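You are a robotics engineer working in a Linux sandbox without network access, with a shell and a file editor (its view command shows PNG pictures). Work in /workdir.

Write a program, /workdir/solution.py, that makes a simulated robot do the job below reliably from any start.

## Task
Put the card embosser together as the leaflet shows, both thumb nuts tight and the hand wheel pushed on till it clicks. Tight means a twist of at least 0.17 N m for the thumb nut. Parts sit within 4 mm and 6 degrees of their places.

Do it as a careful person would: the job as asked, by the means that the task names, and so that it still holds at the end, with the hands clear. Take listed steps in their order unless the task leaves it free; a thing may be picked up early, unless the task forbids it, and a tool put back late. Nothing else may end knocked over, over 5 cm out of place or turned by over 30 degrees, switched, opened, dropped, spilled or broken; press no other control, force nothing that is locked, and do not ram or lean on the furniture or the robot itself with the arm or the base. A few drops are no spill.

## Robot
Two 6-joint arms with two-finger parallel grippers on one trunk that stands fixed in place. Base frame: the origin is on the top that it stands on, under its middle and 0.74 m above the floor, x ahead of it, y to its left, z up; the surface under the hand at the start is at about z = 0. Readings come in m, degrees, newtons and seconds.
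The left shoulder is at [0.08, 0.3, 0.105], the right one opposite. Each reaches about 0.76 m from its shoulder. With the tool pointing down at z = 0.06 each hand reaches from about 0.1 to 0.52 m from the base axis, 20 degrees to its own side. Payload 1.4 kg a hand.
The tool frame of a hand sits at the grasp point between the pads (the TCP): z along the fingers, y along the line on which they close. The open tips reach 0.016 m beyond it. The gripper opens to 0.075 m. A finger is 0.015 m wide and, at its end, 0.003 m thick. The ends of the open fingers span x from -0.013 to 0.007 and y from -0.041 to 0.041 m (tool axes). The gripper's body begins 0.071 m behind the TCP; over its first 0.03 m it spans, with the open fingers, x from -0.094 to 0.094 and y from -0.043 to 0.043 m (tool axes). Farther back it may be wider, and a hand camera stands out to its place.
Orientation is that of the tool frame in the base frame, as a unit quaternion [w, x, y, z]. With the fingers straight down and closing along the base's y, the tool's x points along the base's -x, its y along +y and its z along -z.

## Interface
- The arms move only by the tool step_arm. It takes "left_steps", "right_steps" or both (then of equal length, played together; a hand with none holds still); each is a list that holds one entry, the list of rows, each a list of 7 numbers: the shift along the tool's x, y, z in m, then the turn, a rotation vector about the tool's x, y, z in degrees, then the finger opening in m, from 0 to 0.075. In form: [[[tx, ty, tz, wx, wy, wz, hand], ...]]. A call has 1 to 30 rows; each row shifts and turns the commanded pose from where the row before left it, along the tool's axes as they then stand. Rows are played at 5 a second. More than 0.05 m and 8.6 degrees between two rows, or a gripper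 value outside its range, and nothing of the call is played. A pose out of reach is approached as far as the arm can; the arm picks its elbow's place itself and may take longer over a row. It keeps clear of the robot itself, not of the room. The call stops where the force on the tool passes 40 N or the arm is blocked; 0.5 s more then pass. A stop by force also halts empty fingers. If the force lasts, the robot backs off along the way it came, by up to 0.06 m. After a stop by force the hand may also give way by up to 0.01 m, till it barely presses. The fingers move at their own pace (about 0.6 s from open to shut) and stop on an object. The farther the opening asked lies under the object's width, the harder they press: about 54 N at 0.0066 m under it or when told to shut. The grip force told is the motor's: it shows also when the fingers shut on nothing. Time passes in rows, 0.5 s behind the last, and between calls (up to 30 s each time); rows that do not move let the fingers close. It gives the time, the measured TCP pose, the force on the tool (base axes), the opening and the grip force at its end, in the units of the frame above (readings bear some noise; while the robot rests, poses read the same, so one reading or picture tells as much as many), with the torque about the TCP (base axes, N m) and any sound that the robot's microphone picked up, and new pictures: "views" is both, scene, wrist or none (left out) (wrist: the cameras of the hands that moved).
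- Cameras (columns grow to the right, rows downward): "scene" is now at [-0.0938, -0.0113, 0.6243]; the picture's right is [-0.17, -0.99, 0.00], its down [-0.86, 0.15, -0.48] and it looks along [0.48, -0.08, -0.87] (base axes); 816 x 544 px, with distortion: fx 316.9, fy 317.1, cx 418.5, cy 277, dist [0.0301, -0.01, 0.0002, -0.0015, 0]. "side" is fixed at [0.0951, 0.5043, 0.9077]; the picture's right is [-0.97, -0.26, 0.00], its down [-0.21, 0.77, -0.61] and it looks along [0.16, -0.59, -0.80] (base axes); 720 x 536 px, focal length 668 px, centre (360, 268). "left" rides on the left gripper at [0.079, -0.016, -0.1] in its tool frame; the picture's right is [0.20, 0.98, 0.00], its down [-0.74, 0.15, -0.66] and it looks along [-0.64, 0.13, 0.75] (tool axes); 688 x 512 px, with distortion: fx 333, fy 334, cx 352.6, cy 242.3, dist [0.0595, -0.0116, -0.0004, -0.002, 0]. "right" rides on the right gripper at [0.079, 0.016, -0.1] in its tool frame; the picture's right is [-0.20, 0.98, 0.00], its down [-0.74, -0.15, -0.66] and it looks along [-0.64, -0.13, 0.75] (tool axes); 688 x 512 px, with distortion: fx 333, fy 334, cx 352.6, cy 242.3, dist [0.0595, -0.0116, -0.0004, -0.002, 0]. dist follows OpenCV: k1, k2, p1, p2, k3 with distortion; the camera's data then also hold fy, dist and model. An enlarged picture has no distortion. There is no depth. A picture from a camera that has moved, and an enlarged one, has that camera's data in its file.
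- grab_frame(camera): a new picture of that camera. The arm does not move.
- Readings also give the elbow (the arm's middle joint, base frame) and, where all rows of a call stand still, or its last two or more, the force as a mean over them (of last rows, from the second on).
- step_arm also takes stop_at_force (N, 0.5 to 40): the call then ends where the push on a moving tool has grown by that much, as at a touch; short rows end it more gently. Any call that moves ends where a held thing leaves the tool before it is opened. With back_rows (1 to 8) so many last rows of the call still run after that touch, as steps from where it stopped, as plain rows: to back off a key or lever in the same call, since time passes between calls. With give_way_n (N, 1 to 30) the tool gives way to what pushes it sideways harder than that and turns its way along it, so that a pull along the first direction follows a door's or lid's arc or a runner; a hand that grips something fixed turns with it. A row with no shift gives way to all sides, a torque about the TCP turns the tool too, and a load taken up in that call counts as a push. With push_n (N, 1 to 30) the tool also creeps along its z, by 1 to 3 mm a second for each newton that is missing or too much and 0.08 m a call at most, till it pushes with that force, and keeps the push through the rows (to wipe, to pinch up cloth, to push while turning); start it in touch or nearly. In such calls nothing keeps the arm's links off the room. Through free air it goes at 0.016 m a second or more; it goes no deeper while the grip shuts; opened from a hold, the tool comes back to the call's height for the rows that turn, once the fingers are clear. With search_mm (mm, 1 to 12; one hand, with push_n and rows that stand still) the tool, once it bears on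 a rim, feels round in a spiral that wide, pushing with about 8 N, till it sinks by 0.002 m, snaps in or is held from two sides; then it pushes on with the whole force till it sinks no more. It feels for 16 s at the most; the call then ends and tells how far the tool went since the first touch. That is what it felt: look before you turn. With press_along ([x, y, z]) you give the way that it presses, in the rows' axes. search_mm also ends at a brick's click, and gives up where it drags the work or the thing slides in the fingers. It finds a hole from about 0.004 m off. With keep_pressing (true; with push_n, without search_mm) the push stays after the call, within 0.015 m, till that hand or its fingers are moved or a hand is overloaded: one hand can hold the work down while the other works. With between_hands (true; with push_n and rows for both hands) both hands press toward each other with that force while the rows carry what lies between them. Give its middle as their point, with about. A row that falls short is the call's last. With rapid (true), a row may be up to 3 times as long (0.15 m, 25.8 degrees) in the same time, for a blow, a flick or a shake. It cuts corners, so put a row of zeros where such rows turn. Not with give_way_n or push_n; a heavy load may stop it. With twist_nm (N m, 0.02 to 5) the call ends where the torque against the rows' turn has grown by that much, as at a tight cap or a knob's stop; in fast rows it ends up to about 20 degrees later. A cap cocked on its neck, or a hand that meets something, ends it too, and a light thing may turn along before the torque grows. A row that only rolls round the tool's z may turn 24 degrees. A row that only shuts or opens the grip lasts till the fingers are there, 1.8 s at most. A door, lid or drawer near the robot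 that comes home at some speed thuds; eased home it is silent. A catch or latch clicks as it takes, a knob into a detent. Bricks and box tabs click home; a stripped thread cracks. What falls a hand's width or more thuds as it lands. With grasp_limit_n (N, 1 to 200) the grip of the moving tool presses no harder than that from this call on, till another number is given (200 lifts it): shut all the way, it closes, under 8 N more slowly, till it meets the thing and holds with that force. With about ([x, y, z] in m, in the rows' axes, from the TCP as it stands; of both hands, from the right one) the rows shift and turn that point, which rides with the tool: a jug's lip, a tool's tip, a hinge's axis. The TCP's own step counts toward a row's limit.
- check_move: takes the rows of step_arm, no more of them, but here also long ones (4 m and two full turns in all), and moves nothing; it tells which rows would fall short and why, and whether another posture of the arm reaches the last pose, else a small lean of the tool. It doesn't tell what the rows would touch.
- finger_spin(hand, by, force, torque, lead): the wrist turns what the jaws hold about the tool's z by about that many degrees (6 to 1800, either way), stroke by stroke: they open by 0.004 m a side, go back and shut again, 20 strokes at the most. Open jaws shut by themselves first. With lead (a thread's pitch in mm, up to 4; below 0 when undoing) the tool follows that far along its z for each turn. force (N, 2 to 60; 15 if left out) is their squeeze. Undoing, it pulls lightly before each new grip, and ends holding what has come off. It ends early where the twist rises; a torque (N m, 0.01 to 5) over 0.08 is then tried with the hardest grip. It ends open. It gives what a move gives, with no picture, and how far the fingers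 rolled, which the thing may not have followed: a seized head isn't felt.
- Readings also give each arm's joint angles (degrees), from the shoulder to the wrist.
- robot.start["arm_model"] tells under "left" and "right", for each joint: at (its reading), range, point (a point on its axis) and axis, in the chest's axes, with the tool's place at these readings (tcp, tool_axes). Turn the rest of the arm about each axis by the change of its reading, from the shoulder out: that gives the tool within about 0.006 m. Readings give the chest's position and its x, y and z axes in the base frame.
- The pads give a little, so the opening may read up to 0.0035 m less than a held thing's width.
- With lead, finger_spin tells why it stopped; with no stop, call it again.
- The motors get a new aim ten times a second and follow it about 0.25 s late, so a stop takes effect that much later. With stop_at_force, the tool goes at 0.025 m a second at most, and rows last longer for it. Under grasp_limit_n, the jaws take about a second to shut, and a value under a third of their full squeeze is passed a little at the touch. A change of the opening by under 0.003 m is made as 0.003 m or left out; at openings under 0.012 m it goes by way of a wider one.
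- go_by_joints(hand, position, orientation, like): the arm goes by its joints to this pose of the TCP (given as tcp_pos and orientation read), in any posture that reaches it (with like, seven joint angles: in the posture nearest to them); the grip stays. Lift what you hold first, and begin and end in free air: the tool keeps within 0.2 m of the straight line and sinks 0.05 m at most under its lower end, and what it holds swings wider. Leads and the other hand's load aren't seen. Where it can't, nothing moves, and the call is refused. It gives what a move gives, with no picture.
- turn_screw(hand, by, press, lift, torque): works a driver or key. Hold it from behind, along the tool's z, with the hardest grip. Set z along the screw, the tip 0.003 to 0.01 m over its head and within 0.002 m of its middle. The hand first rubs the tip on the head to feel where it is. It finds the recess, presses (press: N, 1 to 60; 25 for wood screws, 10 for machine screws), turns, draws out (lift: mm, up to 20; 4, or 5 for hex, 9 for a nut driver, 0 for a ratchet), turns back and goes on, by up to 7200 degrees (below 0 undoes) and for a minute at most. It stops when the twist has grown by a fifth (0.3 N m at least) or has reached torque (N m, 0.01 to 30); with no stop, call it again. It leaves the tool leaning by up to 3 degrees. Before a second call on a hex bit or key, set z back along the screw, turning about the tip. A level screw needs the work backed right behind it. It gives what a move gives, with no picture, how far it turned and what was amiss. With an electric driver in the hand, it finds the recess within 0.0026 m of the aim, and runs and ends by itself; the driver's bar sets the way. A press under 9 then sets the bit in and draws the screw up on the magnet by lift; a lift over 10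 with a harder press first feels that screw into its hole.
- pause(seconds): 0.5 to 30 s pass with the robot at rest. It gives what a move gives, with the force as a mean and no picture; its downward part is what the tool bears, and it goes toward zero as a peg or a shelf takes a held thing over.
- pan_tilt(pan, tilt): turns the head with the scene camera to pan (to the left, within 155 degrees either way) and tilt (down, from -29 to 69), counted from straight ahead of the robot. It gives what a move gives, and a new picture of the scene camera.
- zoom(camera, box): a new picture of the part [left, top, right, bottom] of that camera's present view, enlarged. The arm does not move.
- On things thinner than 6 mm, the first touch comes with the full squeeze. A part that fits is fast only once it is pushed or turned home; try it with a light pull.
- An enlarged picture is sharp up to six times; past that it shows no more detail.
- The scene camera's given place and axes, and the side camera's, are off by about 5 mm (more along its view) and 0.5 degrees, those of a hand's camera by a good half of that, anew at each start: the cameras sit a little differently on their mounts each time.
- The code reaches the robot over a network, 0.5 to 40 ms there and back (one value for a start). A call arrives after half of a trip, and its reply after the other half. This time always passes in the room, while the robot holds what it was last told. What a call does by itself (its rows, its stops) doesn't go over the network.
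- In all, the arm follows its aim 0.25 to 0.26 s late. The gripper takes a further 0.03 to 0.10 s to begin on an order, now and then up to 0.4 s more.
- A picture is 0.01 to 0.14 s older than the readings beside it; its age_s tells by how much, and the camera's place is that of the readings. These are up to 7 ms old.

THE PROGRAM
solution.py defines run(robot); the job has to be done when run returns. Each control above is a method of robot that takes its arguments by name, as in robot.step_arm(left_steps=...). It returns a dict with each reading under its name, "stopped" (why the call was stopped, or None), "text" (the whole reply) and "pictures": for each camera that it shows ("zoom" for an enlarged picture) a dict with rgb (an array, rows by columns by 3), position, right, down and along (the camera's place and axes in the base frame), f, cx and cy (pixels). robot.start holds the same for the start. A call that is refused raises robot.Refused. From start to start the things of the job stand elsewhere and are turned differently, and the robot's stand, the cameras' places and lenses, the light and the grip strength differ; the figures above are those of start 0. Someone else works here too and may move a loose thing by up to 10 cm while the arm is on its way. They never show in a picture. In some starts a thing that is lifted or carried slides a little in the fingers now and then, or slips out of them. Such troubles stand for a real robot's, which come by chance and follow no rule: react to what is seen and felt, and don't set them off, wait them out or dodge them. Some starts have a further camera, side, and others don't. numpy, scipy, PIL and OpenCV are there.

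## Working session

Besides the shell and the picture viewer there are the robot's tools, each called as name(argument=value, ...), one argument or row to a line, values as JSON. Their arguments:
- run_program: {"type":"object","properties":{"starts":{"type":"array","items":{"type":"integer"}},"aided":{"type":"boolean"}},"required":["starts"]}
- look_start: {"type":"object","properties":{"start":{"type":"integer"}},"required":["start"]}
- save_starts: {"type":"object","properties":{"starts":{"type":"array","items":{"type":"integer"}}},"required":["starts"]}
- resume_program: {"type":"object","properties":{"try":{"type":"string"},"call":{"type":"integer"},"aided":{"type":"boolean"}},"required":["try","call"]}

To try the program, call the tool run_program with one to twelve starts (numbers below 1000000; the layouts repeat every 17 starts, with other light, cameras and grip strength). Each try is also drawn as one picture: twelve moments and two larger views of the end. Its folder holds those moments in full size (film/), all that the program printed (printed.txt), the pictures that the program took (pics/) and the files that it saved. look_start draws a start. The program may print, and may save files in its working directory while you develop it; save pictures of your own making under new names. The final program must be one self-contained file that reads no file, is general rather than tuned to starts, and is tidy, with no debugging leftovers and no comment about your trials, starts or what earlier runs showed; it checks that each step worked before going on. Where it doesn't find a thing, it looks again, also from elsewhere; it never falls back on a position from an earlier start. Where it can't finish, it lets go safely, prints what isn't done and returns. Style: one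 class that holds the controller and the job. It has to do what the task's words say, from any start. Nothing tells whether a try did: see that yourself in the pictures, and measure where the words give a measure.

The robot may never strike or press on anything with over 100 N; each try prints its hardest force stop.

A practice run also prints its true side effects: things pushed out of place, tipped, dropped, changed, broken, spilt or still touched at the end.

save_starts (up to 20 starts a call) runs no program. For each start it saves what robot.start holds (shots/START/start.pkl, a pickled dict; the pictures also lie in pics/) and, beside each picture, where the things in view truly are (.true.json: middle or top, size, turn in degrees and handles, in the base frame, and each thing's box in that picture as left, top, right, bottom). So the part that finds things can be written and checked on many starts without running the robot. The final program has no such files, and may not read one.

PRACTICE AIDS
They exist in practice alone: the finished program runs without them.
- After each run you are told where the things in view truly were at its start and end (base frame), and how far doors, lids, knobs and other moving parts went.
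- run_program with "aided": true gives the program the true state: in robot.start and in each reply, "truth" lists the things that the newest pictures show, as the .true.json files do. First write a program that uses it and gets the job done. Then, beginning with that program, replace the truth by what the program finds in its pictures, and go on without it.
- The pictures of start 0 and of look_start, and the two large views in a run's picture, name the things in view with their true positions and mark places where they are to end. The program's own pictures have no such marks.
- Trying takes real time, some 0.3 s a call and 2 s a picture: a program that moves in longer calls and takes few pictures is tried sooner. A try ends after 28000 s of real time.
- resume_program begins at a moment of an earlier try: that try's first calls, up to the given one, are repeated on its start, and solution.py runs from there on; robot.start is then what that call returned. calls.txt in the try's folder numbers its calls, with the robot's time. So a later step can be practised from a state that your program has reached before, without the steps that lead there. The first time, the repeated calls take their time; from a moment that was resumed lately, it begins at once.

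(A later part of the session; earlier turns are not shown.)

```bash
cd /workdir && cat src/b_arm.py; cat src/z_dev.py; cat mk.sh res.sh sm.sh lg.sh
```

```text
# ---------------------------------------------------------------- the arm

JOINTS = [0, 1, 3, 4, 5, 6]
STIFFNESS = np.array([80, 80, 80, 10, 10, 10])  # N m per radian
SHAKE = np.array([1, 1, -1, 1, 1, 1])  # joints that swing like this hardly move the tool
TIP = 15.7  # from the TCP to the fingers' ends
OPEN = 0.075


def arm_of(start, hand):
    """The arm's chain and state. offset leads from joint readings to true angles, sag from
    a command to the readings at rest. goal holds the readings wanted, and aim the commanded
    pose, which is known only roughly while the arm is adrift."""
    model, chest = start['arm_model'][hand], np.array(start['chest position'])
    shot = start['pictures'][hand]
    w, x, y, z = start[hand + '_orientation']
    read = pose(Rotation.from_quat([x, y, z, w]).as_matrix(), start[hand + '_tcp_pos'])
    camera = Rotation.from_matrix(np.c_[shot['right'], shot['down'], shot['along']]).as_matrix()
    return Record(
        hand=hand, zero=np.array(model['at'])[JOINTS] * DEG, limits=np.array(model['range'])[JOINTS].T * DEG,
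        points=np.array(model['point'])[JOINTS] + chest, axes=unit(np.array(model['axis'])[JOINTS]),
        home=pose(Rotation.from_matrix(np.transpose(model['tool_axes'])).as_matrix(), model['tcp'] + chest),
        mount=inverse(read) @ pose(camera, shot['position']),
        lens=Record(f=shot['f'], centre=np.array([shot['cx'], shot['cy']]), size=np.array(shot['rgb'].shape[1::-1])),
        offset=np.zeros(6), sag=np.zeros(6), goal=np.array(start[hand + '_joint angles'])[JOINTS] * DEG,
        aim=read, adrift=True, opening=OPEN)


def chain(arm, angles):
    """The tool's pose and its Jacobian."""
    axes, place, lines_ = np.eye(3), np.zeros(3), []
    for axis, point, angle in zip(arm.axes, arm.points, angles - arm.zero):
        lines_.append((axes @ axis, axes @ point + place))
        axes = axes @ rotation(axis * angle)
        place = lines_[-1][1] - axes @ point
    tool = pose(axes, place) @ arm.home
    along, through = np.array(lines_).transpose(1, 0, 2)
    return tool, np.vstack([np.cross(along, tool[:3, 3] - through).T, along.T])


def tool_at(arm, readings):
    return chain(arm, readings + arm.offset)[0]


def elbow_and_motor(arm, readings):
    """The poses of the elbow and of the wrist's motor, which stands out along its z."""
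    link = np.eye(4)
    for index, angle in enumerate((readings + arm.offset - arm.zero)[:4]):
        link = link @ turn(arm.axes[index], angle / DEG, arm.points[index])
        if index == 1:
            elbow = pose(place=apply(link, arm.points[2]))
    return elbow, link @ pose(np.c_[arm.axes[3], np.cross(arm.axes[3], arm.axes[4]), -arm.axes[4]], arm.points[4])


def readings_for(arm, target):
    """The joint readings at which the tool truly has this pose, or None."""
    x, y = target[:2, 3] - arm.points[0][:2]
    angles = arm.zero.copy()
    angles[0] = np.arctan2(y, x)
    angles[5] = (angles[0] - np.arctan2(-target[0, 1], target[1, 1]) + np.pi) % (2 * np.pi) - np.pi
    for _ in range(25):
        tool, jacobian = chain(arm, angles)
        error = difference(target, tool)
        if np.abs(error).max() < 1e-5:
            return angles - arm.offset
        step = np.linalg.solve(jacobian.T @ jacobian + 1e-6 * np.eye(6), jacobian.T @ error)
        angles += step * min(1, 0.5 / np.abs(step).max())
    return None


def friction(readings):
    """The lag at which each joint starts to slide. The shoulder's grows as the arm reaches out."""
    shoulder = np.maximum(np.asarray(readings) * np.eye(6)[1], -15 * DEG)
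    return np.array([0.5, 0.88, 1.2, 0.95, 1.0, 0.72]) * DEG + 0.015 * shoulder


def bend(arm, readings, point, force):
    """How far each joint's command has to lead it for the tool to press with a force at a point."""
    tool, jacobian = chain(arm, readings + arm.offset)
    return np.r_[force, np.cross(point - tool[:3, 3], force)] @ jacobian / STIFFNESS


def slack(arm, readings):
    """Degrees between the joints and their limits, beyond what shaking them takes."""
    if readings is None:
        return -99.0
    return min((readings - arm.limits[0]).min(), (arm.limits[1] - readings).min()) / DEG - 2.5


def raised(arm, tool, height):
    """Readings for the tool at another height, leaning outward as far as the wrist needs."""
    tool = pose(tool[:3, :3], [*tool[:2, 3], height])
    hinge = unit(np.cross(tool[:3, 3] - arm.points[0], Z))
    for lean in range(0, 60, 3):
        readings = readings_for(arm, turn(hinge, lean, tool[:3, 3]) @ tool)
        if readings is not None:
            readings[5] = np.clip(readings[5], arm.limits[0, 5] + 2.6 * DEG, arm.limits[1, 5] - 2.6 * DEG)
        if slack(arm, readings) > 0:
            return readings
    return None


def between(arm, start, end, stride=0.025, swing=7.0):
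    """Readings in even steps from start, which is left out, to end."""
    step = difference(tool_at(arm, end), tool_at(arm, start))
    count = max(norm(step[:3]) / stride, norm(step[3:]) / DEG / swing, np.abs(end - start).max() / DEG / swing)
    return list(np.linspace(start, end, int(count) + 2)[1:])


def grasp(yaw, tilt, anchor, depth):
    """A tool pose from above whose fingers reach depth past the anchor."""
    return shift(anchor) @ turn(Z, yaw) @ turn(Y, 180 - tilt) @ shift(0, 0, depth - TIP)


# ---------------------------------------------------------------- the parts

def part_kind(width, spread, rest, entry, play, grips, twins, short=0.0, way=Z, hover=22, spare=()):
    """Sizes in mm. width lies between the fingers and spread is their opening before and after
    the grip. rest lists the heights at which the part lies. It first meets the frame entry from
    its seat, along way, may then be off by play (along the frame's axes), and is let go short of
    the seat. twins are the turns that leave it looking the same. The spare grips serve only to
    move it to a better place."""
    def ranked(options):
        return [Record(tool=grasp(*grip), cost=cost) for *grip, cost in sorted(options, key=lambda grip: grip[-1])]

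    return Record(width=width * MM, spread=np.array(spread) * MM, rest=rest, entry=entry, way=way, short=short,
                  hover=hover, play=np.array(play) * MM, twins=twins, grips=ranked(grips), spare=ranked(spare))


def across(height, depth, places, yaws=(90,)):
    return [(yaw, tilt, (0, y, height), depth, abs(tilt - 10) / 12 + abs(y - places[0]) / 10)
            for yaw in yaws for tilt in range(-10, 31, 5) for y in places]


def upright(height, depth):
    return [(0, tilt, (0, 0, height), depth, abs(tilt - 10) / 12) for tilt in range(-25, 31, 5)]


def end_on(height, depth):
    return [(yaw, tilt, (0, y, height), depth, 3) for yaw in (90, -90) for tilt in (0, 10, -15) for y in (8, -8)]


HALF_TURNS = [turn(Z, 0), turn(Z, 180)]
ROLLS = [turn(Y, angle) for angle in (0, 10, -10)]
KINDS = {
    'feed table': part_kind(44, (66, 56), [4], 8, (1, 1, 9), across(46.5, 9, (0, -10)), HALF_TURNS),
    'rubber roller': part_kind(32, (50, 42), [20], 62, (1.5, 1.5, 9), across(0, 8, (0, -8, -16, 8), (90, -90)), ROLLS),
    'bearing block': part_kind(19.4, (38, 30), [4], 50, (1, 0.3, 9), upright(15.5, 4.5), HALF_TURNS, 3,
                               spare=end_on(15.5, 4.5)),
    'fluted roller': part_kind(32, (50, 44), [20], 30, (1.5, 1.5, 9), across(0, 8, (0, -8)),
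                               [roll @ half for roll in ROLLS for half in HALF_TURNS]),
    'pressure block': part_kind(19.4, (38, 30), [4], 18, (1, 0.3, 9), upright(14, 4), HALF_TURNS, 3,
                                spare=end_on(14, 4)),
    'bridge plate': part_kind(52, (72, 66), [13, 2], 19, (0.6, 0.6, 9), across(4, 6, (-18, -10)), HALF_TURNS),
    'thumb nut': part_kind(24, (42, 36), [4], 11.5, (0.5, 0.5, 9), upright(9.5, 4),
                           [turn(Z, angle) for angle in sorted(range(-180, 180, 15), key=abs)], 3),
    'hand wheel': part_kind(51, (70, 64), [30], 18, (1.2, 9, 1.6),
                            [(90, tilt, (0, y, 0), 8, abs(tilt + 10) / 8 + y / 5)
                             for tilt in range(-37, 3, 3) for y in (0, 3)]
                            + [(-90, tilt, (0, 0, 0), 8, 2) for tilt in range(0, 25, 8)],
                            [turn(Y, angle) for angle in (0, 10, -10, 20, -20, 30, -30, -40, -46, -52, -58)],
                            way=Y, hover=14),
}

# The leaflet's steps: each part and its seat in the frame.
STEPS = [
    ('feed table', (-54, 0, 12)),
    ('rubber roller', (0, 0, 44)),
    ('bearing block', (0, -60, 50)), ('bearing block', (0, 60, 50)),
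    ('fluted roller', (0, 0, 76)),
    ('pressure block', (0, -60, 82)), ('pressure block', (0, 60, 82)),
    ('bridge plate', (0, 0, 100)),
    ('thumb nut', (-17, -60, 108)), ('thumb nut', (17, 60, 108)),
    ('hand wheel', (0, 81, 44)),
]
PUSH = 30  # newtons that the wheel may need
LANDMARKS = ('feed table', 'bridge plate')
KNURLED = ('thumb nut', 'hand wheel')


def thing(kind, pieces, seat=(0, 0, 0)):
    """A thing and what is known of it. A round one has its axis as spin."""
    spin = {'rubber roller': Y, 'fluted roller': Y, 'hand wheel': Y, 'thumb nut': Z}.get(kind, np.zeros(3))
    return Record(kind=kind, model=shape(pieces, rough=0.7 if kind in KNURLED else 0.4), coarse=shape(pieces, 3),
                  seat=shift(seat), spin=spin, pose=None, grip=None, fitted=None, lay=None, gauged=None,
                  twin=np.eye(4), votes=0.0)


def levelled(item, at):
    """The pose in which a thing would rest on a level top, if that is near the given one."""
    up = unit(at[2, :3] * (1, 0, 1)) if item.spin[1] and abs(at[2, 1]) < 0.7 else at[2, :3].round()
    tilt = np.cross(at[:3, :3] @ up, Z)
    return moved(at, np.r_[0, 0, 0, tilt]) if norm(tilt) < 0.11 else at


def room_pieces():
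    """What the hand keeps clear of, from the frame: table, leaflets and the wall at the right."""
    return [box(-600, 600, -700, 700, -60, 0), box(-600, 600, -700, -435, 0, 600),
            prism([(0, 158), (0, 500), (400, 500), (400, 460)], -500, 700, axis=1)]


# ================= development harness =================
import pickle,time,os,traceback
import builtins
LOG=[]
def print(*a):
    LOG.append(' '.join(map(str,a)))
    if LIVE:
        with open('log.txt','a') as f: f.write(LOG[-1]+'\n')
LIVE=False
np.set_printoptions(precision=2,suppress=True,linewidth=200)
def fmt(T): return '%s %s'%((T[:3,3]/MM).round(1),(rotation_vector(T)/DEG).round(1))
class Proxy:
    def __init__(s,r,n=0): s.r=r;s.start=r.start;s.n=n;s.Refused=r.Refused;s.t=0
    def __getattr__(s,k):
        def f(**kw):
            s.n+=1;r=getattr(s.r,k)(**kw);s.t=r.get('t',s.t)
            lines=[l for l in r['text'].split('\n') if not l.startswith(('hardest press','stops so far','left_','right_','t:','chest','head','right joints','left joints'))]
            if (r.get('stopped') or [l for l in lines if l.strip() and k!='zoom']): print('  !',s.n,k,r.get('stopped'),' | '.join(lines)[:400])
            if k=='zoom': s.shot=r['pictures']['zoom']
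            if 'truth' in r: s.truth=r['truth']
            return r
        return f
class Dev(Assembly):
    def look(s,*a,**k):
        pic=super().look(*a,**k);pic.n=s.robot.n;pic.items=[];s.flush();s.pic=pic;pic.rgb=s.robot.shot['rgb'];pic.blk=s.carried(s.tool(),s.reply[s.arm.hand+'_opening'])[:1]
        pic.state=pickle.dumps(s.state(True));pic.shot=s.robot.shot
        return pic
    def flush(s):
        pic=getattr(s,'pic',None)
        if pic is None: return
        im=pic.rgb[:,:,::-1].copy()
        for sh,T,ok,blk in pic.items:
            k,_=visible(pic,sh,T,blk)
            for u,v in project(pic,apply(T,sh.points[k])): cv2.circle(im,(int(u*16),int(v*16)),7,(0,255,0) if ok else (0,0,255),-1,cv2.LINE_AA,4)
        cv2.imwrite('o%03d.jpg'%pic.n,im,[1,92]);s.pic=None
        pickle.dump((cv2.imencode('.png',pic.rgb)[1],{k:v for k,v in pic.shot.items() if k!='rgb'},pic.state),open('p%03d.pkl'%pic.n,'wb'))
    def measure(s,pic,item,at,*a,**k):
        f=super().measure(pic,item,at,*a,**k)
        if not getattr(s,'quiet',0):
            pic.items.append((item.model,f.pose if f else at,bool(f),s.blockers(s.frame if item is s.built else item)))
            if VERBOSE or not f: print('   see',pic.n,item.kind,'NONE' if not f else 'match %.2f colour %.2f share %.2f  moved %s %s'%(f.match,f.colour,f.share,((apply(f.pose,item.model.middle)-apply(at,item.model.middle))/MM).round(1),(difference(f.pose,at)[3:]/DEG).round(1)))
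        return f
    def search(s,pic,item,*a,**k):
        t=time.time();s.quiet=1;f=super().search(pic,item,*a,**k);s.quiet=0
        if f: pic.items.append((item.model,f.pose,True,s.blockers(item)))
        print('   search',pic.n,item.kind,'%.1fs'%(time.time()-t),f and 'match %.2f colour %.2f share %.2f %s'%(f.match,f.colour,f.share,fmt(f.pose)))
        return f
    def calibrate(s):
        m=s.arm.mount.copy();super().calibrate();print('offset',s.arm.offset/DEG,'mount',fmt(inverse(m)@s.arm.mount),'frame',fmt(s.frame.pose))
    def state(s,light=True):
        strip=lambda p:{k:v for k,v in vars(p).items() if k not in('model','coarse')}
        d={k:v for k,v in vars(s).items() if k not in('robot','built','frame','parts','room','columns','bulges','hands','held','pic','reply')}
        return dict(d=d,frame=strip(s.frame),parts=[strip(p) for p in s.parts],held=[i for i,p in enumerate(s.parts) if p is s.held],n=s.robot.n,reply={k:v for k,v in s.reply.items() if k not in('pictures','truth')})
    def mark(s,name):
        pickle.dump(s.state(),open('s%03d.pkl'%s.robot.n,'wb'));print('== call',s.robot.n,'t %.0f'%s.robot.t,'real %.0f'%(time.time()-T00),name)
    def restore(s,S):
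        vars(s).update(S['d']);s.mishaps=s.mishaps if isinstance(s.mishaps,list) else [];vars(s.frame).update(S['frame']);s.reply=S['reply']
        for p,d in zip(s.parts,S['parts']): vars(p).update(d)
        s.held=s.parts[S['held'][0]] if S['held'] else None
        s.built=thing('frame',frame_pieces()+[placed(q,o.fitted) for o in s.parts if o.kind in LANDMARKS and o.fitted is not None for q in part_pieces(o.kind)])
def revive(S,robot=None):
    start=pickle.load(open('/workdir/shots/1/start.pkl','rb'))
    job=Dev(Record(start=start,n=S['n'],t=0));job.restore(S)
    if robot: job.robot=Proxy(robot,S['n'])
    return job
VERBOSE=0;RESUME=None;T00=time.time()
def run(robot):
    global T00,LIVE;T00=time.time();LIVE=True
    job=revive(pickle.load(open(RESUME,'rb')),robot) if RESUME else Dev(Proxy(robot))
    try: main(job)
    except Exception as e: print(traceback.format_exc()[-1500:]);builtins.print('EXC',repr(e))
    job.flush();job.mark('end');builtins.print(LOG[-1],'unfitted',[p.kind for p in job.parts if p.fitted is None][:2])
def main(job): job.run()
def peek(job,point,name,cam='scene',half=60):
    r=job.robot.r;job.robot.n+=2
    d=r.grab_frame(camera=cam)['pictures'][cam]
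    loc=np.array([d['right'],d['down'],d['along']])@(point-d['position']);u,v=loc[:2]/loc[2]*d['f']+(d['cx'],d['cy'])
    z=r.zoom(camera=cam,box=[int(u-half),int(v-half*.7),int(u+half),int(v+half*.7)])['pictures']['zoom']
    cv2.imwrite(name+'.jpg',z['rgb'][:,:,::-1]);pickle.dump(z,open(name+'.pkl','wb'))
#!/bin/sh
# mk.sh [extra.py]: development build; mk.sh final: the program alone
cd /workdir/src
if [ "$1" = final ]; then cat a_lib.py b_arm.py c_job.py > ../solution.py; else cat a_lib.py b_arm.py c_job.py z_dev.py $1 > ../solution.py; fi
python3 -m py_compile ../solution.py
#!/bin/sh
# res.sh RUN CALL [extra.py]
cd /workdir/src
printf "RESUME='/workdir/runs/$1/s%03d.pkl'\n" $2 > /tmp/res.py
[ -n "$3" ] && cat $3 >> /tmp/res.py
../mk.sh /tmp/res.py
#!/bin/sh
# sm.sh RUNPREFIX: notable events per start
for d in /workdir/runs/$1_start*; do r=$(basename $d); echo "--- $r $(tail -1 $d/log.txt)"; /workdir/lg.sh $r 130 | grep -i "trying\|NONE\|^ !\|shaken 1.7\|Error" | grep -v "torque grew\|heard: snap" | uniq -c | sed 's/^ *1 //; s/^ *//' | head -${2:-14} | tr '\n' ';' | cut -c1-900; echo; done
#!/bin/sh
# lg.sh RUN: compact log
grep -v "None hardest\|grasp miss\|search\|landmark\|  sunk\|  stroke [0-9]* h\|gripped\|^ *File\|~~\|\^\^\|^ \[\|^\[\[" /workdir/runs/$1/log.txt | sed 's/ joints .*//; s/the commanded pose.*//; s/  */ /g' | cut -c1-${2:-150}
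```

```bash
cd /workdir && cat src/a_lib.py
```

```text
"""Puts the card embosser together with the right arm, guided by its wrist camera.

Things are found by fitting the edges of their models to the camera's pictures. A held part
and the frame are measured in the same picture, so the arm's own errors drop out of each fit.
Poses are 4x4 matrices in metres; model sizes are written in millimetres.
"""
from itertools import islice
from types import SimpleNamespace as Record

import cv2
import numpy as np
from numpy.lib.stride_tricks import sliding_window_view
from scipy.optimize import least_squares
from scipy.spatial.transform import Rotation

MM = 1e-3
DEG = np.pi / 180
X, Y, Z = np.eye(3)


# ---------------------------------------------------------------- rigid motions

def rotation(vector):
    return cv2.Rodrigues(np.asarray(vector, float))[0]


def rotation_vector(matrix):
    return Rotation.from_matrix(matrix[:3, :3]).as_rotvec()


def pose(axes=np.eye(3), place=(0, 0, 0)):
    matrix = np.eye(4)
    matrix[:3, :3], matrix[:3, 3] = axes, place
    return matrix


def shift(*millimetres):
    return pose(place=np.ravel(millimetres) * MM)


def turn(axis, degrees, about=np.zeros(3)):
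    axes = rotation(axis * degrees * DEG)
    return pose(axes, about - axes @ about)


def inverse(matrix):
    return pose(matrix[:3, :3].T, -matrix[:3, :3].T @ matrix[:3, 3])


def apply(matrix, points):
    return points @ matrix[:3, :3].T + matrix[:3, 3]


def difference(new, old):
    """Shift and rotation vector that lead from one pose to another."""
    return np.r_[new[:3, 3] - old[:3, 3], rotation_vector(new[:3, :3] @ old[:3, :3].T)]


def near(one, other, millimetres, degrees):
    step = difference(one, other)
    return norm(step[:3]) < millimetres * MM and norm(step[3:]) < degrees * DEG


def moved(matrix, step):
    return pose(rotation(step[3:]) @ matrix[:3, :3], matrix[:3, 3] + step[:3])


def norm(vectors):
    return np.linalg.norm(vectors, axis=-1)


def unit(vectors):
    return vectors / (norm(vectors)[..., None] + 1e-12)


# ---------------------------------------------------------------- shapes

def solid(corners, faces, smooth=()):
    """A convex piece. Its smooth edges show only where they form the outline."""
    corners = np.asarray(corners, float) * MM
    planes, owners = [], {}
    for index, face in enumerate(faces):
        rim = corners[face] - corners[face[0]]
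        normal = unit(np.cross(rim, np.roll(rim, -1, 0)).sum(0) / MM ** 2)
        normal *= np.sign(normal @ (corners[face[0]] - corners.mean(0)))
        planes.append([*normal, -normal @ corners[face[0]]])
        for ends in zip(face, np.roll(face, -1)):
            owners.setdefault(tuple(sorted(ends)), []).append(normal)
    edges = [(corners[a], corners[b], *sides, (a, b) not in smooth)
             for (a, b), sides in owners.items()]
    middle = corners.mean(0)
    return Record(edges=edges, corners=corners, planes=np.array(planes), middle=middle,
                  radius=norm(corners - middle).max())


def stack(*sections, axis=2, smooth=False):
    """The convex piece through outlines, each given as (points, place on the axis)."""
    n, m = len(sections[0][0]), len(sections)
    corners = [np.roll([*point, at], axis + 1) for outline, at in sections for point in outline]
    faces = [list(range(n)), list(range((m - 1) * n, m * n))]
    faces += [[j + i, j + (i + 1) % n, j + n + (i + 1) % n, j + n + i]
              for j in range(0, (m - 1) * n, n) for i in range(n)]
    return solid(corners, faces, {(i, i + n) for i in range((m - 1) * n)} if smooth else ())


def rectangle(x0, x1, y0, y1):
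    return [(x0, y0), (x1, y0), (x1, y1), (x0, y1)]


def circle(radius, at=(0, 0), n=24):
    angles = np.arange(n) * 2 * np.pi / n
    return at + np.c_[np.cos(angles), np.sin(angles)] * radius * 2 / (1 + np.cos(np.pi / n))


def prism(outline, low, high, axis=2):
    return stack((outline, low), (outline, high), axis=axis)


def box(x0, x1, y0, y1, z0, z1):
    return prism(rectangle(x0, x1, y0, y1), z0, z1)


def lathe(*profile, at=(0, 0), axis=2, n=24):
    return stack(*[(circle(r, at, n), h) for r, h in profile], axis=axis, smooth=True)


def lines(pairs, normal):
    """Edges drawn on a surface, without a body of their own."""
    return Record(planes=None, edges=[(np.multiply(a, MM), np.multiply(b, MM), normal, normal, True)
                                      for a, b in pairs])


def loop(outline, at, side=1, axis=2):
    points = np.array([np.roll([*point, at], axis + 1) for point in outline])
    return lines(zip(points, np.roll(points, -1, 0)), side * np.eye(3)[axis])


def placed(piece, at):
    axes = at[:3, :3]
    edges = [(apply(at, a), apply(at, b), axes @ one, axes @ other, sharp) for a, b, one, other, sharp in piece.edges]
    if piece.planes is None:
        return Record(edges=edges, planes=None)
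    return Record(edges=edges, planes=piece.planes @ inverse(at), corners=apply(at, piece.corners),
                  middle=apply(at, piece.middle), radius=piece.radius)


def shape(pieces, spacing=1.0, rough=0.4):
    """Pieces joined to a model, with points along its edges and inside it. The real edges may
    lie rough mm off them."""
    start, end, one, other, sharp = map(np.array, zip(*[e for p in pieces for e in p.edges]))
    counts = np.maximum(1, norm(end - start) / (spacing * MM)).astype(int)
    edge = np.repeat(np.arange(len(counts)), counts)
    along = np.concatenate([(np.arange(count) + 0.5) / count for count in counts])
    points = start[edge] + along[:, None] * (end - start)[edge]
    solids = [piece for piece in pieces if piece.planes is not None]
    random, inside = np.random.default_rng(0), np.zeros((0, 3))
    if solids:
        sizes = np.array([np.sort(np.ptp(s.corners, axis=0))[1:].prod() for s in solids]) ** 1.5
        inside = np.array([s.middle + 0.7 * (random.choice(s.corners) - s.middle)
                           for s in random.choice(solids, 40, p=sizes / sizes.sum())])
    middle = (points.min(0) + points.max(0)) / 2
    return Record(points=points, tangents=unit(end - start)[edge], sharp=sharp[edge],
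                  sides=np.stack([one[edge], other[edge]]), solids=solids, inside=inside,
                  probes=points[::max(1, round(3 / spacing))], middle=middle,
                  radius=norm(points - middle).max(), rough=rough * MM)


def gap_between(first, first_pose, second, second_pose, enough=0.03):
    """How far two shapes stand apart (below zero: overlap), up to enough."""
    least = enough
    for a, a_pose, b, b_pose in ((first, first_pose, second, second_pose),
                                 (second, second_pose, first, first_pose)):
        points = apply(inverse(b_pose) @ a_pose, a.probes)
        points = points[norm(points - b.middle) < b.radius + least]
        for piece in b.solids if len(points) else ():
            near = points[norm(points - piece.middle) < piece.radius + max(least, 0)]
            if len(near):
                least = min(least, (near @ piece.planes[:, :3].T + piece.planes[:, 3]).max(1).min())
    return least


def least_gap(movers, obstacles, enough=0.02):
    """The least gap, up to enough, between two lists of shapes with their poses."""
    for mover in movers:
        for obstacle in obstacles:
            enough = gap_between(*mover, *obstacle, enough)
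    return enough


# ---------------------------------------------------------------- models

def frame_pieces():
    """X leads away from the robot, Y along the rollers to the left, Z up from the table."""
    pieces = [box(-87.6, 51.6, -72.35, 72.35, 0, 11.3)]
    for s in (1, -1):
        pieces += [prism([(12, t * 6.5), (12, t * 30), (100, t * 30), (100, t * 8.5), (96.8, t * 6.5)],
                         s * 54, s * 66, axis=1) for t in (1, -1)]
        pieces += [box(-7.5, 7.5, s * 53.99, s * 66.01, 12, 38),
                   prism([(s * 54, 12), (s * 50.4, 12), (s * 50.4, 33), (s * 54, 36.2)], -14, 14, axis=0),
                   lathe((3, 100), (3, 118.5), (2, 119.5), at=(s * 17, s * 60), n=16),
                   box(-80, -28, s * 36, s * 47, 12, 20),
                   loop(rectangle(-78, -30, s * 38, s * 45), 20)]
        pieces += [loop(circle(3.7, (x, s * 62.7), 16), 13.5) for x in (-78.2, 41.8)]
    return pieces


def block_pieces(height):
    return [box(-11, 11, 6.6, 9.7, 0, height), box(-11, 11, -6.6, -9.7, 0, height),
            box(-6, 6, -6.8, 6.8, 0.01, height - 0.01)]


def part_pieces(kind):
    """Each part in the attitude that it has in the finished embosser."""
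    if kind == 'feed table':
        return [box(-22, 22, -43, 43, 45, 48)] + [
            box(-21.99, 21.99, s * 40, s * 43.01, 0, 47.99) for s in (1, -1)]
    if kind == 'rubber roller':
        return [lathe((16, -48), (16, 48), axis=1, n=32), lathe((6, -70), (6, -48), axis=1),
                lathe((6, 48), (6, 72), axis=1), lathe((4, 72), (4, 87), (2, 90), axis=1)]
    if kind == 'fluted roller':
        return [lathe((12.8, -49.6), (16, -47.8), (16, 47.8), (12.8, 49.6), axis=1, n=32)] + [
            lathe((6, s * 49.6), (6, s * 70), axis=1) for s in (1, -1)]
    if kind == 'bridge plate':
        return [box(-26, 26, -73, 73, 0, 8)] + [loop(circle(4, (s * 17, s * 60), 16), 8) for s in (1, -1)]
    if kind == 'thumb nut':
        return [lathe((12.7, 4), (12.7, 13), n=32), lathe((12, 13), (12, 14), n=32), lathe((9.8, 0), (9.8, 4), n=32), loop(circle(3.35, n=16), 14)]
    if kind == 'hand wheel':
        return [lathe((24, -9), (25.6, -7), (25.6, 7), (24, 9), axis=1, n=32)] + [
            loop(circle(r), s * 9, s, axis=1) for s, r in ((1, 19.8), (1, 7.9), (1, 4.3), (-1, 4.3))]
    return block_pieces({'bearing block': 20, 'pressure block': 18}[kind])


def hand_pieces(opening):
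    """The gripper in tool axes: two fingers, its body and the camera on its stalk."""
    half, pieces = opening / MM / 2, []
    for s in (1, -1):
        tip, knee, root = [(rectangle(back, 7, s * half, s * (half + thick)), z) for back, thick, z in
                           ((-5.5, 2.8, 15.7), (-28.8, 7.5, -11), (-70, 26, -58))]
        pieces += [stack(tip, knee), stack(knee, root), box(-93, -30, s * half, s * (half + 27), -62, -50)]
    return pieces + [box(-94, 15, -46, 46, -100, -58), box(-120, 10, -43, 43, -190, -100),
                     box(10, 70, 4, 28, -135, -105),
                     prism([(-108, 70), (-94, 86), (-108, 98), (-114, 98), (-124, 84)], -2, 35, axis=1)]


def finger_outline(opening):
    """The stretches of the fingers' edges that the wrist camera sees against the room."""
    pairs = []
    for s in (1, -1):
        tip_out, knee, root, tip_in, heel, back = [
            np.array([x, s * (opening / MM / 2 + y), z]) for x, y, z in
            ((7, 2.77, 15.7), (7, 7.5, -11), (7, 24.6, -52), (7, 0, 15.7), (-5.5, -0.3, 15.7),
             (-64.6, 2.7, -52))]
        pairs += [(a + u * (b - a), a + v * (b - a)) for a, b, u, v in (
            (tip_out, knee, 0.05, 0.95), (knee, root, 0.05, 0.6), (tip_in, tip_out, 0.3, 0.7),
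            (tip_in, heel, 0.15, 0.85), (heel, back, 0.04, 0.6))]
    return shape([lines(pairs, X)], 0.7)


# Bounds of log(red / green), log(blue / green) and log(brightness), against the table's grey.
BRASS = ((0.1, -4, -3), (0.68, -0.5, 1))
COLOURS = {
    'frame': ((-1, -0.18, -3), (-0.18, 0.15, 1)),
    'feed table': ((0.17, -0.1, -3), (0.68, 0.32, 1)),
    'rubber roller': ((-0.15, -0.2, -4), (0.25, 0.25, -0.65)),
    'fluted roller': ((-0.1, -0.2, -1.5), (0.16, 0.1, 1)),
    'bearing block': BRASS,
    'pressure block': ((0.62, -0.35, -3), (2, 0.4, 1)),
    'bridge plate': ((-0.14, -0.1, -0.4), (0.1, 0.12, 1)),
    'thumb nut': BRASS,
    'hand wheel': ((-0.02, 0.2, -3), (0.6, 1.2, 1)),
}


# ---------------------------------------------------------------- pictures

def picture(shot, eye, white=None):
    """An undistorted shot, taken by a camera at the pose eye."""
    image = cv2.GaussianBlur(shot['rgb'].astype(np.float32), (0, 0), 0.8)
    tone = np.log(np.dstack([(image[..., [0, 2]] + 3) / (image[..., 1:2] + 3), image.mean(2) + 3]))
    if white is None:
        grey = (image.min(2) > 70) & (image.max(2) < 250) & (np.abs(tone[..., :2]).max(2) < 0.25)
        white = np.median(tone[grey], axis=0) if grey.any() else np.array([0, 0, 5.1])
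    return Record(image=image, tone=tone - white, white=white, eye=eye, f=shot['f'], maps={},
                  centre=np.array([shot['cx'], shot['cy']]) - 0.5, size=np.array(image.shape[1::-1]))


def project(pic, points):
    local = apply(inverse(pic.eye), points)
    return local[..., :2] / np.maximum(local[..., 2:], 0.01) * pic.f + pic.centre


def ray(pic, pixel):
    return pic.eye[:3, :3] @ np.r_[(pixel - pic.centre) / pic.f, 1]


def in_picture(pic, pixels):
    return ((pixels > 3) & (pixels < pic.size - 4)).all(-1)


def hidden(pic, points, model, at):
    """Which of the points lie behind the model."""
    back = inverse(at)
    eye = apply(back, pic.eye[:3, 3])
    rays = apply(back, points) - eye
    lengths, rays = norm(rays), unit(rays)
    behind = np.zeros(len(points), bool)
    for piece in model.solids:
        offset = piece.middle - eye
        reach = rays @ offset
        near = np.flatnonzero(~behind & (offset @ offset - reach ** 2 < piece.radius ** 2)
                              & (reach - piece.radius < lengths))
        if len(near):
            slope = rays[near] @ piece.planes[:, :3].T
            slope[np.abs(slope) < 1e-9] = 1e-9
            cut = -(piece.planes[:, :3] @ eye + piece.planes[:, 3] + 0.05 * MM) / slope
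            enter, leave = np.where(slope < 0, cut, 0).max(1), np.where(slope > 0, cut, 9).min(1)
            behind[near] = (0 < enter) & (enter < leave) & (enter < lengths[near])
    return behind


def visible(pic, model, at, blockers=()):
    """The model's edge points that show, and their share of those that face the camera."""
    facing = (model.sides * (apply(inverse(at), pic.eye[:3, 3]) - model.points)).sum(2) > 0
    shown = np.flatnonzero(np.where(model.sharp, facing.any(0), facing[0] != facing[1]))
    shown = shown[~hidden(pic, apply(at, model.points[shown]), model, at)]
    total = len(shown)
    shown = shown[in_picture(pic, project(pic, apply(at, model.points[shown])))]
    for blocker in blockers:
        shown = shown[~hidden(pic, apply(at, model.points[shown]), *blocker)]
    return shown, len(shown) / max(total, 1)


def edge_pixels(pic, model, at, shown):
    """Where edge points fall in the picture, and the edges' normals there."""
    pixels = project(pic, apply(at, model.points[shown]))
    along = unit(project(pic, apply(at, model.points[shown] + 1e-4 * model.tangents[shown])) - pixels)
    return pixels, along[:, ::-1] * (-1, 1)


def edges_across(pic, pixels, normals, reach):
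    """Offsets and strengths of the four strongest edges across each point."""
    steps = np.arange(-reach - 2.0, reach + 3)
    profile = 0
    for side in (-2, 0, 2):
        spots = (pixels + side * normals[:, ::-1] * (1, -1))[:, None] + steps[:, None] * normals[:, None]
        profile += cv2.remap(pic.image, spots.astype(np.float32), None, cv2.INTER_LINEAR,
                             borderMode=cv2.BORDER_REPLICATE) / 3
    slope = norm(profile[:, 2:] - profile[:, :-2]) / 2
    before, here, after = slope[:, :-2], slope[:, 1:-1], slope[:, 2:]
    strength = here * 8 / np.sqrt(profile[:, 2:-2].mean(2) + 4)
    strength[(here < before) | (here <= after) | (strength < 2)] = 0
    offsets = steps[2:-2] + 0.5 * (before - after) / np.minimum(before - 2 * here + after, -1e-6)
    best = np.argsort(-strength, axis=1)[:, :4]
    return np.take_along_axis(offsets, best, 1), np.take_along_axis(strength, best, 1)


def belief(millimetres, degrees, axes=np.eye(3)):
    """How firmly a fit keeps to its expected pose, from the errors expected along the axes."""
    spread = np.r_[np.broadcast_to(millimetres, 3) * MM, np.broadcast_to(degrees, 3) * DEG]
    both = np.kron(np.eye(2), axes[:3, :3])
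    return both @ np.diag(spread ** -2.0) @ both.T


def fit(pic, model, at, firmness, blockers=(), expected=None, widths=(6, 4, 2.5, 1.5, 1)):
    """Draws the model onto the picture's edges. Gives its pose, the share of its shown
    edges that were found, and the share that shows."""
    middle = pose(place=model.middle)
    expected = (at if expected is None else expected) @ middle
    for width in widths:
        shown, share = visible(pic, model, at, blockers)
        if len(shown) < 12:
            return Record(pose=at, match=0.0, share=share)
        start, normals = edge_pixels(pic, model, at, shown)
        offsets, strengths = edges_across(pic, start, normals, int(2.5 * width + 2))
        rows = np.arange(len(shown))
        for _ in range(5):
            points = apply(at, model.points[shown])
            misses = offsets - ((project(pic, points) - start) * normals).sum(1)[:, None]
            weights = np.minimum(strengths / 8, 1) / (1 + (misses / width) ** 2) ** 2
            best = weights.argmax(1)
            miss, weight = misses[rows, best], weights[rows, best] / (10 * max(width / 2, 0.7) ** 2)
            local = apply(inverse(pic.eye), points)
            pull = np.c_[normals, -(normals * local[:, :2]).sum(1) / local[:, 2]] * pic.f / local[:, 2:]
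            pull = pull @ pic.eye[:3, :3].T
            jacobian = np.c_[pull, np.cross(points - apply(at, model.middle), pull)]
            step = np.linalg.solve(jacobian.T @ (jacobian * weight[:, None]) + firmness,
                                   jacobian.T @ (weight * miss) + firmness @ difference(expected, at @ middle))
            at = moved(at @ middle, step) @ inverse(middle)
    found = (np.abs(miss) < max(1.5, model.rough * pic.f / local[:, 2].mean())) & (weight > 0)
    return Record(pose=at, match=found.mean(), share=share)


def painted(pic, kind):
    """Which pixels have the colour of that kind of thing."""
    if kind not in pic.maps:
        low, high = COLOURS[kind]
        pic.maps[kind] = ((pic.tone > low) & (pic.tone < high)).all(2).astype(np.float32)
    return pic.maps[kind]


def colour_share(pic, kind, model, at, blockers=()):
    points = apply(at, model.inside)
    for blocker in blockers:
        points = points[~hidden(pic, points, *blocker)]
    pixels = project(pic, points)
    columns, rows = np.round(pixels[in_picture(pic, pixels)]).astype(int).T
    return painted(pic, kind)[rows, columns].mean() if len(rows) else 0.0


def windows(pic, kind, level, half):
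    """Shrunk maps of edges in eight directions and of the kind's colour, as sliding windows."""
    def shrunk(image):
        return cv2.resize(image, None, fx=1 / level, fy=1 / level, interpolation=cv2.INTER_AREA)

    if (kind, level, half) not in pic.maps:
        small = shrunk(np.sqrt(pic.image + 4) * 2)
        gx, gy = cv2.Sobel(small, -1, 1, 0), cv2.Sobel(small, -1, 0, 1)
        xx, xy, yy = (gx * gx).sum(2), (gx * gy).sum(2), (gy * gy).sum(2)
        maps = [np.clip((np.cos(a) * (xx - yy) + 2 * np.sin(a) * xy) / (xx + yy + 9), 0, 1) ** 2
                * np.minimum((xx + yy) / 100, 1) ** 0.25 for a in np.arange(8) * np.pi / 4]
        maps.append(shrunk(painted(pic, kind)) if kind else np.ones_like(xx))
        maps = np.pad(np.float32(maps), ((0, 0), (half, half + 2), (half, half + 2)))
        pic.maps[kind, level, half] = sliding_window_view(maps, (2 * half + 1,) * 2, axis=(1, 2))
    return pic.maps[kind, level, half]


def slide(pic, kind, model, at, reach, blockers=(), level=2, across=Z):
    """The best shift of the model by up to reach pixels, square to across, and its score."""
    shown, share = visible(pic, model, at, blockers)
    inside = project(pic, apply(at, model.inside))
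    inside = inside[in_picture(pic, inside)]
    if len(shown) < 12 or (kind and not len(inside)):
        return Record(pose=at, score=0.0, share=0.0)
    pixels, normals = edge_pixels(pic, model, at, shown[::max(1, len(shown) // 200)])
    half = int(reach / level) + 1
    maps = windows(pic, kind, level, half)
    direction = np.round(np.arctan2(normals[:, 1], normals[:, 0]) * 8 / np.pi).astype(int) % 8
    weight = (np.bincount(direction, minlength=8) + 8.0)[direction] ** -0.5
    columns, rows = ((pixels + 0.5) // level).astype(int).T
    score = np.tensordot(weight / weight.sum(), maps[direction, rows, columns], 1)
    if kind:
        columns, rows = ((inside + 0.5) // level).astype(int).T
        score *= 0.25 + 0.75 * maps[8, rows, columns].mean(0)
    steps = np.linspace(-1, 1, 2 * half + 1)
    score *= 1 - 0.05 * (steps[:, None] ** 2 + steps ** 2)
    row, column = np.unravel_index(score.argmax(), score.shape)
    spot, eye = apply(at, model.points[shown]).mean(0), pic.eye[:3, 3]
    way = ray(pic, project(pic, spot) + level * (np.array([column, row]) - half))
    step = eye + way * ((spot - eye) @ across) / (way @ across) - spot
    return Record(pose=pose(place=step) @ at, score=score[row, column], share=share)
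```

```bash
cd /workdir && cat dev/off.py dev/t58.py dev/t22.py mont.py ed.py; ./lg.sh 044_start50 | head -60; ls runs/044_start50 | head -80
```

```text
exec(open('/workdir/solution.py').read());exec(open('/workdir/dev/dbg2.py').read());from builtins import print
def load(run,n):
    png,shot,state=pickle.load(open(f'/workdir/runs/{run}/p{n:03d}.pkl','rb'))
    job=revive(pickle.loads(state));shot['rgb']=cv2.imdecode(png,1)
    pic=picture(shot,job.tool()@job.arm.mount,job.white);pic.n=n;pic.items=[];pic.rgb=shot['rgb']
    return job,pic
exec(open('t53.py').read().split("if __name__")[0])
for run,a,b in (('043_start19',298,330),('043_start45',488,512),('043_start22',636,642)):
    j=None
    for n,S in states(run,a,b):
        j=revive(S);r=j.readings();T=j.tool();e,m=elbow_and_motor(j.arm,r)
        print(run,n,(r/DEG).round(),'goal',(j.arm.goal/DEG).round(),'tool',(T[:3,3]/MM).round(),'elbow',(apply(inverse(j.site),e[:3,3])/MM).round(),'wrist',(apply(inverse(j.site),m[:3,3])/MM).round(),'gap %.1f goal %.1f'%(j.room_gap(r,j.arm.opening,False)/MM,j.room_gap(j.arm.goal,j.arm.opening,False)/MM),'site',(j.site[:3,3]/MM).round(),S['reply']['right_elbow'],(j.arm.offset/DEG).round(1))
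exec(open('../solution.py').read());exec(open('dbg2.py').read());from builtins import print
NAMES={'rubber roller':(0,-10,0),'fluted roller':(0,0,0),'bearing block':(0,0,-10.5),'pressure block':(0,0,-9),'bridge plate':(0,0,-4),'feed table':(0,0,-24),'thumb nut':(0,0,-7),'hand wheel':(0,0,0)}
def layout(n):
    tr={}
    for f in glob.glob(f'../shots/{n}/pics/*.true.json'):
        T=json.load(open(f));T=T if isinstance(T,list) else T.get('things',T)
        for t in T:
            L=tr.setdefault(t['name'],[])
            if all(norm(np.array(t['centre'])-u['centre'])>.005 for u in L): L.append(t)
    S=pickle.load(open(f'../shots/{n}/start.pkl','rb'));j=Dev(Record(start=S,n=0))
    j.frame.pose=shift(378,-63,0) if tr['leaflet'][0]['centre'][0]>0.6 else shift(328,-13,0)
    j.site=j.frame.pose;R=turn(Z,tr['parts board'][0]['yaw']+90)
    for p in j.parts:
        if tr.get(p.kind): t=tr[p.kind].pop();p.pose=pose(place=t['centre'])@R@shift(NAMES[p.kind])
    return j
if __name__=='__main__':
  for n in map(int,sys.argv[1:]):
    j=layout(n);out=[];t=time.time()
    for p in j.parts:
        if p.pose is None: out.append(p.kind[:4]+' ?');p.fitted=p.seat;p.lay=shift(900,0,0);continue
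        pl=j.plan_for(p);e='%.1f'%pl.ease
        if pl.ease<0: e+='>%.1f'%j.staging_for(p).ease
        p.twin=pl.twin_there
        g=pl.tool;yaw=np.degrees(np.arctan2(-g[0,1],g[1,1]));tilt=np.degrees(np.arcsin(g[2,0]))
        out.append('%s %s'%(p.kind[:3],e)+(' (%.0f,%.0f)'%(yaw,-tilt) if p.kind[0] in 'th' else ''))
        p.lay=p.pose;p.pose=j.seated(p);p.fitted=p.seat
    print(n,'S' if j.site[0,3]<.35 else 'U',' '.join(out),'%.0fs'%(time.time()-t),flush=True)
import sys,cv2,numpy as np
def mont(files,out,cols=3,scale=1.0,label=True):
    ims=[cv2.imread(f) if isinstance(f,str) else f for f in files]
    ims=[cv2.resize(i,None,fx=scale,fy=scale,interpolation=cv2.INTER_AREA if scale<1 else cv2.INTER_CUBIC) for i in ims]
    h=max(i.shape[0] for i in ims); w=max(i.shape[1] for i in ims)
    rows=(len(ims)+cols-1)//cols
    M=np.zeros((rows*h,cols*w,3),np.uint8)
    for k,i in enumerate(ims):
        r,c=divmod(k,cols); M[r*h:r*h+i.shape[0],c*w:c*w+i.shape[1]]=i
        if label:
            t=files[k].split('/')[-1] if isinstance(files[k],str) else str(k)
            cv2.putText(M,t,(c*w+4,r*h+14),cv2.FONT_HERSHEY_SIMPLEX,0.45,(0,255,255),1)
    cv2.imwrite(out,M)
if __name__=='__main__':
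    mont(sys.argv[4:],sys.argv[1],int(sys.argv[2]),float(sys.argv[3]))
class Ed:
    def __init__(s,p): s.p='/workdir/src/'+p;s.s=open(s.p).read()
    def sub(s,a,b):
        assert a in s.s,a
        s.s=s.s.replace(a,b);s.save()
    def span(s,a,b,new):
        i=s.s.index(a);j=s.s.index(b,i) if b else len(s.s);s.s=s.s[:i]+new+s.s[j:];s.save()
    def save(s): open(s.p,'w').write(s.s)
A,B,C,Zd=Ed('a_lib.py'),Ed('b_arm.py'),Ed('c_job.py'),Ed('z_dev.py')
 moored [ 0.05 0.03 0. -0.02 -0.03 0.01]
offset [ 0. 0.09 0.52 1.07 1.21 -1.45] mount [-3.6 -1. 5.7] [0. 0. 0.1] frame [376.2 -69.3 0. ] [ 0. 0. -0.1]
 votes 0.12
== call 19 t 49 real 149 feed table
 plan feed table ease 4.0 [-0. -1.2 53.1] [ 7.9 -7.9 89.8] [ 247.3 -259.5 3.1] [-0. 0. 0.6]
 line up 34 height 2.6 off [-0.49 -0.9 0.16]
 seen in 6.9
 down 0.1 [0.5, 0.4, 1.0]
 seen down -0.4
 placed 43 ('0.80 0.91', '[-0.1 0.2 -0.5] [ 0.1 -0. 0. ]')
== call 45 t 106 real 188 rubber roller
 plan rubber roller ease 3.9 [-0. -2.6 7.2] [ 15.7 -15.7 89. ] [ 406. -333.7 18.4] [-0. 0. 0.1]
 votes 0.35
 votes 0.52
 votes 0.59
 line up 60 height 1.3 off [ 0.26 -0.18 0.1 ]
 seen in 6.0
 down 1.0 [-0.3, -0.3, -1.6]
 seen down 0.3
 placed 69 ('0.98 0.55', '[ 0.4 -2.5 -0.3] [ 1.4 -0. 0.1]')
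 votes 0.89
== call 69 t 163 real 230 bearing block
 plan bearing block ease 3.6 [-1.9 0. 26.5] [ 0. -10. 0.] [ 279.7 -343. 1.9] [-0. 0. -0.9]
 ! 81 step_arm stopped in row 5 (right hand): the held thing left the tool; 
Trying again: the bearing block has left the fingers.
== call 81 t 189 real 244 bearing block
 moored [ 0.05 -0.03 0.08 0.02 0.06 0.01]
 plan bearing block ease 3.6 [-1.9 0. 26.5] [ 0. -10. 0.] [ 280.7 -387.5 3.4] [-0. 0. 0.3]
 line up 103 height 3.0 off [-0.88 -0.44 0.18]
 line up 105 height 2.5 off [-0.5 -0.34 0.07]
 line up 107 height 5.7 off [-0.06 -0.11 0.11]
 seen in 7.0
 down 3.0 [0.1, -0.4, 0.0]
 seen down 1.6
 placed 116 ('0.96 0.54', '[ 0.4 -0.6 0.3] [-1.7 0.7 -0.3]')
== call 116 t 262 real 290 bearing block
 plan bearing block ease 3.1 [-2.9 0. 26.3] [ 0. -15. 0.] [ 279.7 -342.7 2.5] [-0. 0. -1.]
 see 118 bearing block NONE
== call 118 t 265 real 293 bearing block
Trying again: the bearing block isn't to be found.
== call 135 t 295 real 314 bearing block
Trying again: the bearing block isn't to be found.
== call 153 t 326 real 340 bearing block
 plan bearing block ease -0.2 [-1.9 0. 26.5] [ 0. -10. 0.] [ 303.2 -331. 4.2] [-0. 0. -1.6]
 stage -0.2 ('[-1.9 0. 26.5] [ 0. -10. 0.]', '[ 231.1 -103.9 0. ] [ 0. 0. -0.1]')
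 see 169 bearing block NONE
== call 169 t 359 real 366 bearing block
Trying again: the bearing block isn't to be found.
== call 186 t 388 real 389 bearing block
 plan bearing block ease 1.5 [-3.8 0. 26. ] [ 0. -20. 0.] [ 301.8 -330.3 4.1] [-0. -0. -2.2]
 see 202 bearing block NONE
== call 202 t 418 real 409 bearing block
 plan bearing block ease 1.2 [-2.9 0. 26.3] [ 0. -15. 0.] [ 302.3 -330.1 4.8] [-0. -0. -1.6]
 see 217 bearing block NONE
== call 217 t 446 real 430 bearing block
 plan bearing block ease 1.0 [-2.9 0. 26.3] [ 0. -15. 0.] [ 301.2 -331.8 4.6] [-0. 0. -5.3]
 stage 1.0 ('[-2.9 0. 26.3] [ 0. -15. 0.]', '[ 231.1 -103.9 0. ] [ 0. 0. -0.1]')
 see 222 bearing block NONE
== call 222 t 460 real 443 bearing block
 plan bearing block ease -1.2 [-1.9 0. 26.5] [ 0. -10. 0.] [ 305.6 -335.8 6.2] [-0. -0. -4.5]
calls.txt
film
film.png
log.txt
o004.jpg
o006.jpg
o008.jpg
o010.jpg
o012.jpg
o014.jpg
o017.jpg
o019.jpg
o021.jpg
o024.jpg
o026.jpg
o031.jpg
o034.jpg
o037.jpg
o039.jpg
o043.jpg
o045.jpg
o047.jpg
o050.jpg
o052.jpg
o057.jpg
o060.jpg
o062.jpg
o065.jpg
o069.jpg
o071.jpg
o074.jpg
o076.jpg
o078.jpg
o088.jpg
o090.jpg
o093.jpg
o095.jpg
o100.jpg
o103.jpg
o105.jpg
o107.jpg
o109.jpg
o112.jpg
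o116.jpg
o118.jpg
o121.jpg
o123.jpg
o125.jpg
o127.jpg
o129.jpg
o131.jpg
o133.jpg
o135.jpg
o139.jpg
o141.jpg
o143.jpg
o145.jpg
o147.jpg
o149.jpg
o151.jpg
o153.jpg
o157.jpg
o159.jpg
o161.jpg
o163.jpg
o165.jpg
o167.jpg
o169.jpg
o172.jpg
o174.jpg
o176.jpg
o178.jpg
o180.jpg
o182.jpg
o184.jpg
o186.jpg
o190.jpg
o192.jpg
o194.jpg
o196.jpg
```

```bash
cd /workdir && python3 mont.py v/a.png 3 0.75 runs/044_start50/o078.jpg runs/044_start50/o118.jpg runs/044_start50/o121.jpg runs/044_start50/o123.jpg runs/044_start50/o125.jpg runs/044_start50/o169.jpg; grep search runs/044_start50/log.txt | tail -32 | head -20
```

```text
   search 176 bearing block 0.2s None
   search 178 bearing block 0.6s None
   search 180 bearing block 0.6s None
   search 182 bearing block 0.8s None
   search 184 bearing block 0.1s None
   search 186 bearing block 0.2s None
   search 190 bearing block 0.6s None
   search 192 bearing block 0.5s None
   search 194 bearing block 0.8s None
   search 196 bearing block 0.6s None
   search 198 bearing block 0.7s None
   search 200 bearing block 0.7s match 0.74 colour 1.00 share 0.94 [ 301.8 -330.3    4.1] [-1.5 -0.1 -2.2]
   search 205 bearing block 0.6s None
   search 207 bearing block 0.6s None
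   search 209 bearing block 0.8s None
   search 211 bearing block 0.7s None
   search 213 bearing block 0.5s None
   search 215 bearing block 0.8s match 0.72 colour 1.00 share 0.94 [ 302.3 -330.1    4.8] [-1.3 -0.1 -1.6]
   search 220 bearing block 0.7s match 0.72 colour 0.90 share 0.83 [ 301.2 -331.8    4.6] [-1.6  0.8 -5.3]
   search 225 bearing block 0.5s None
```

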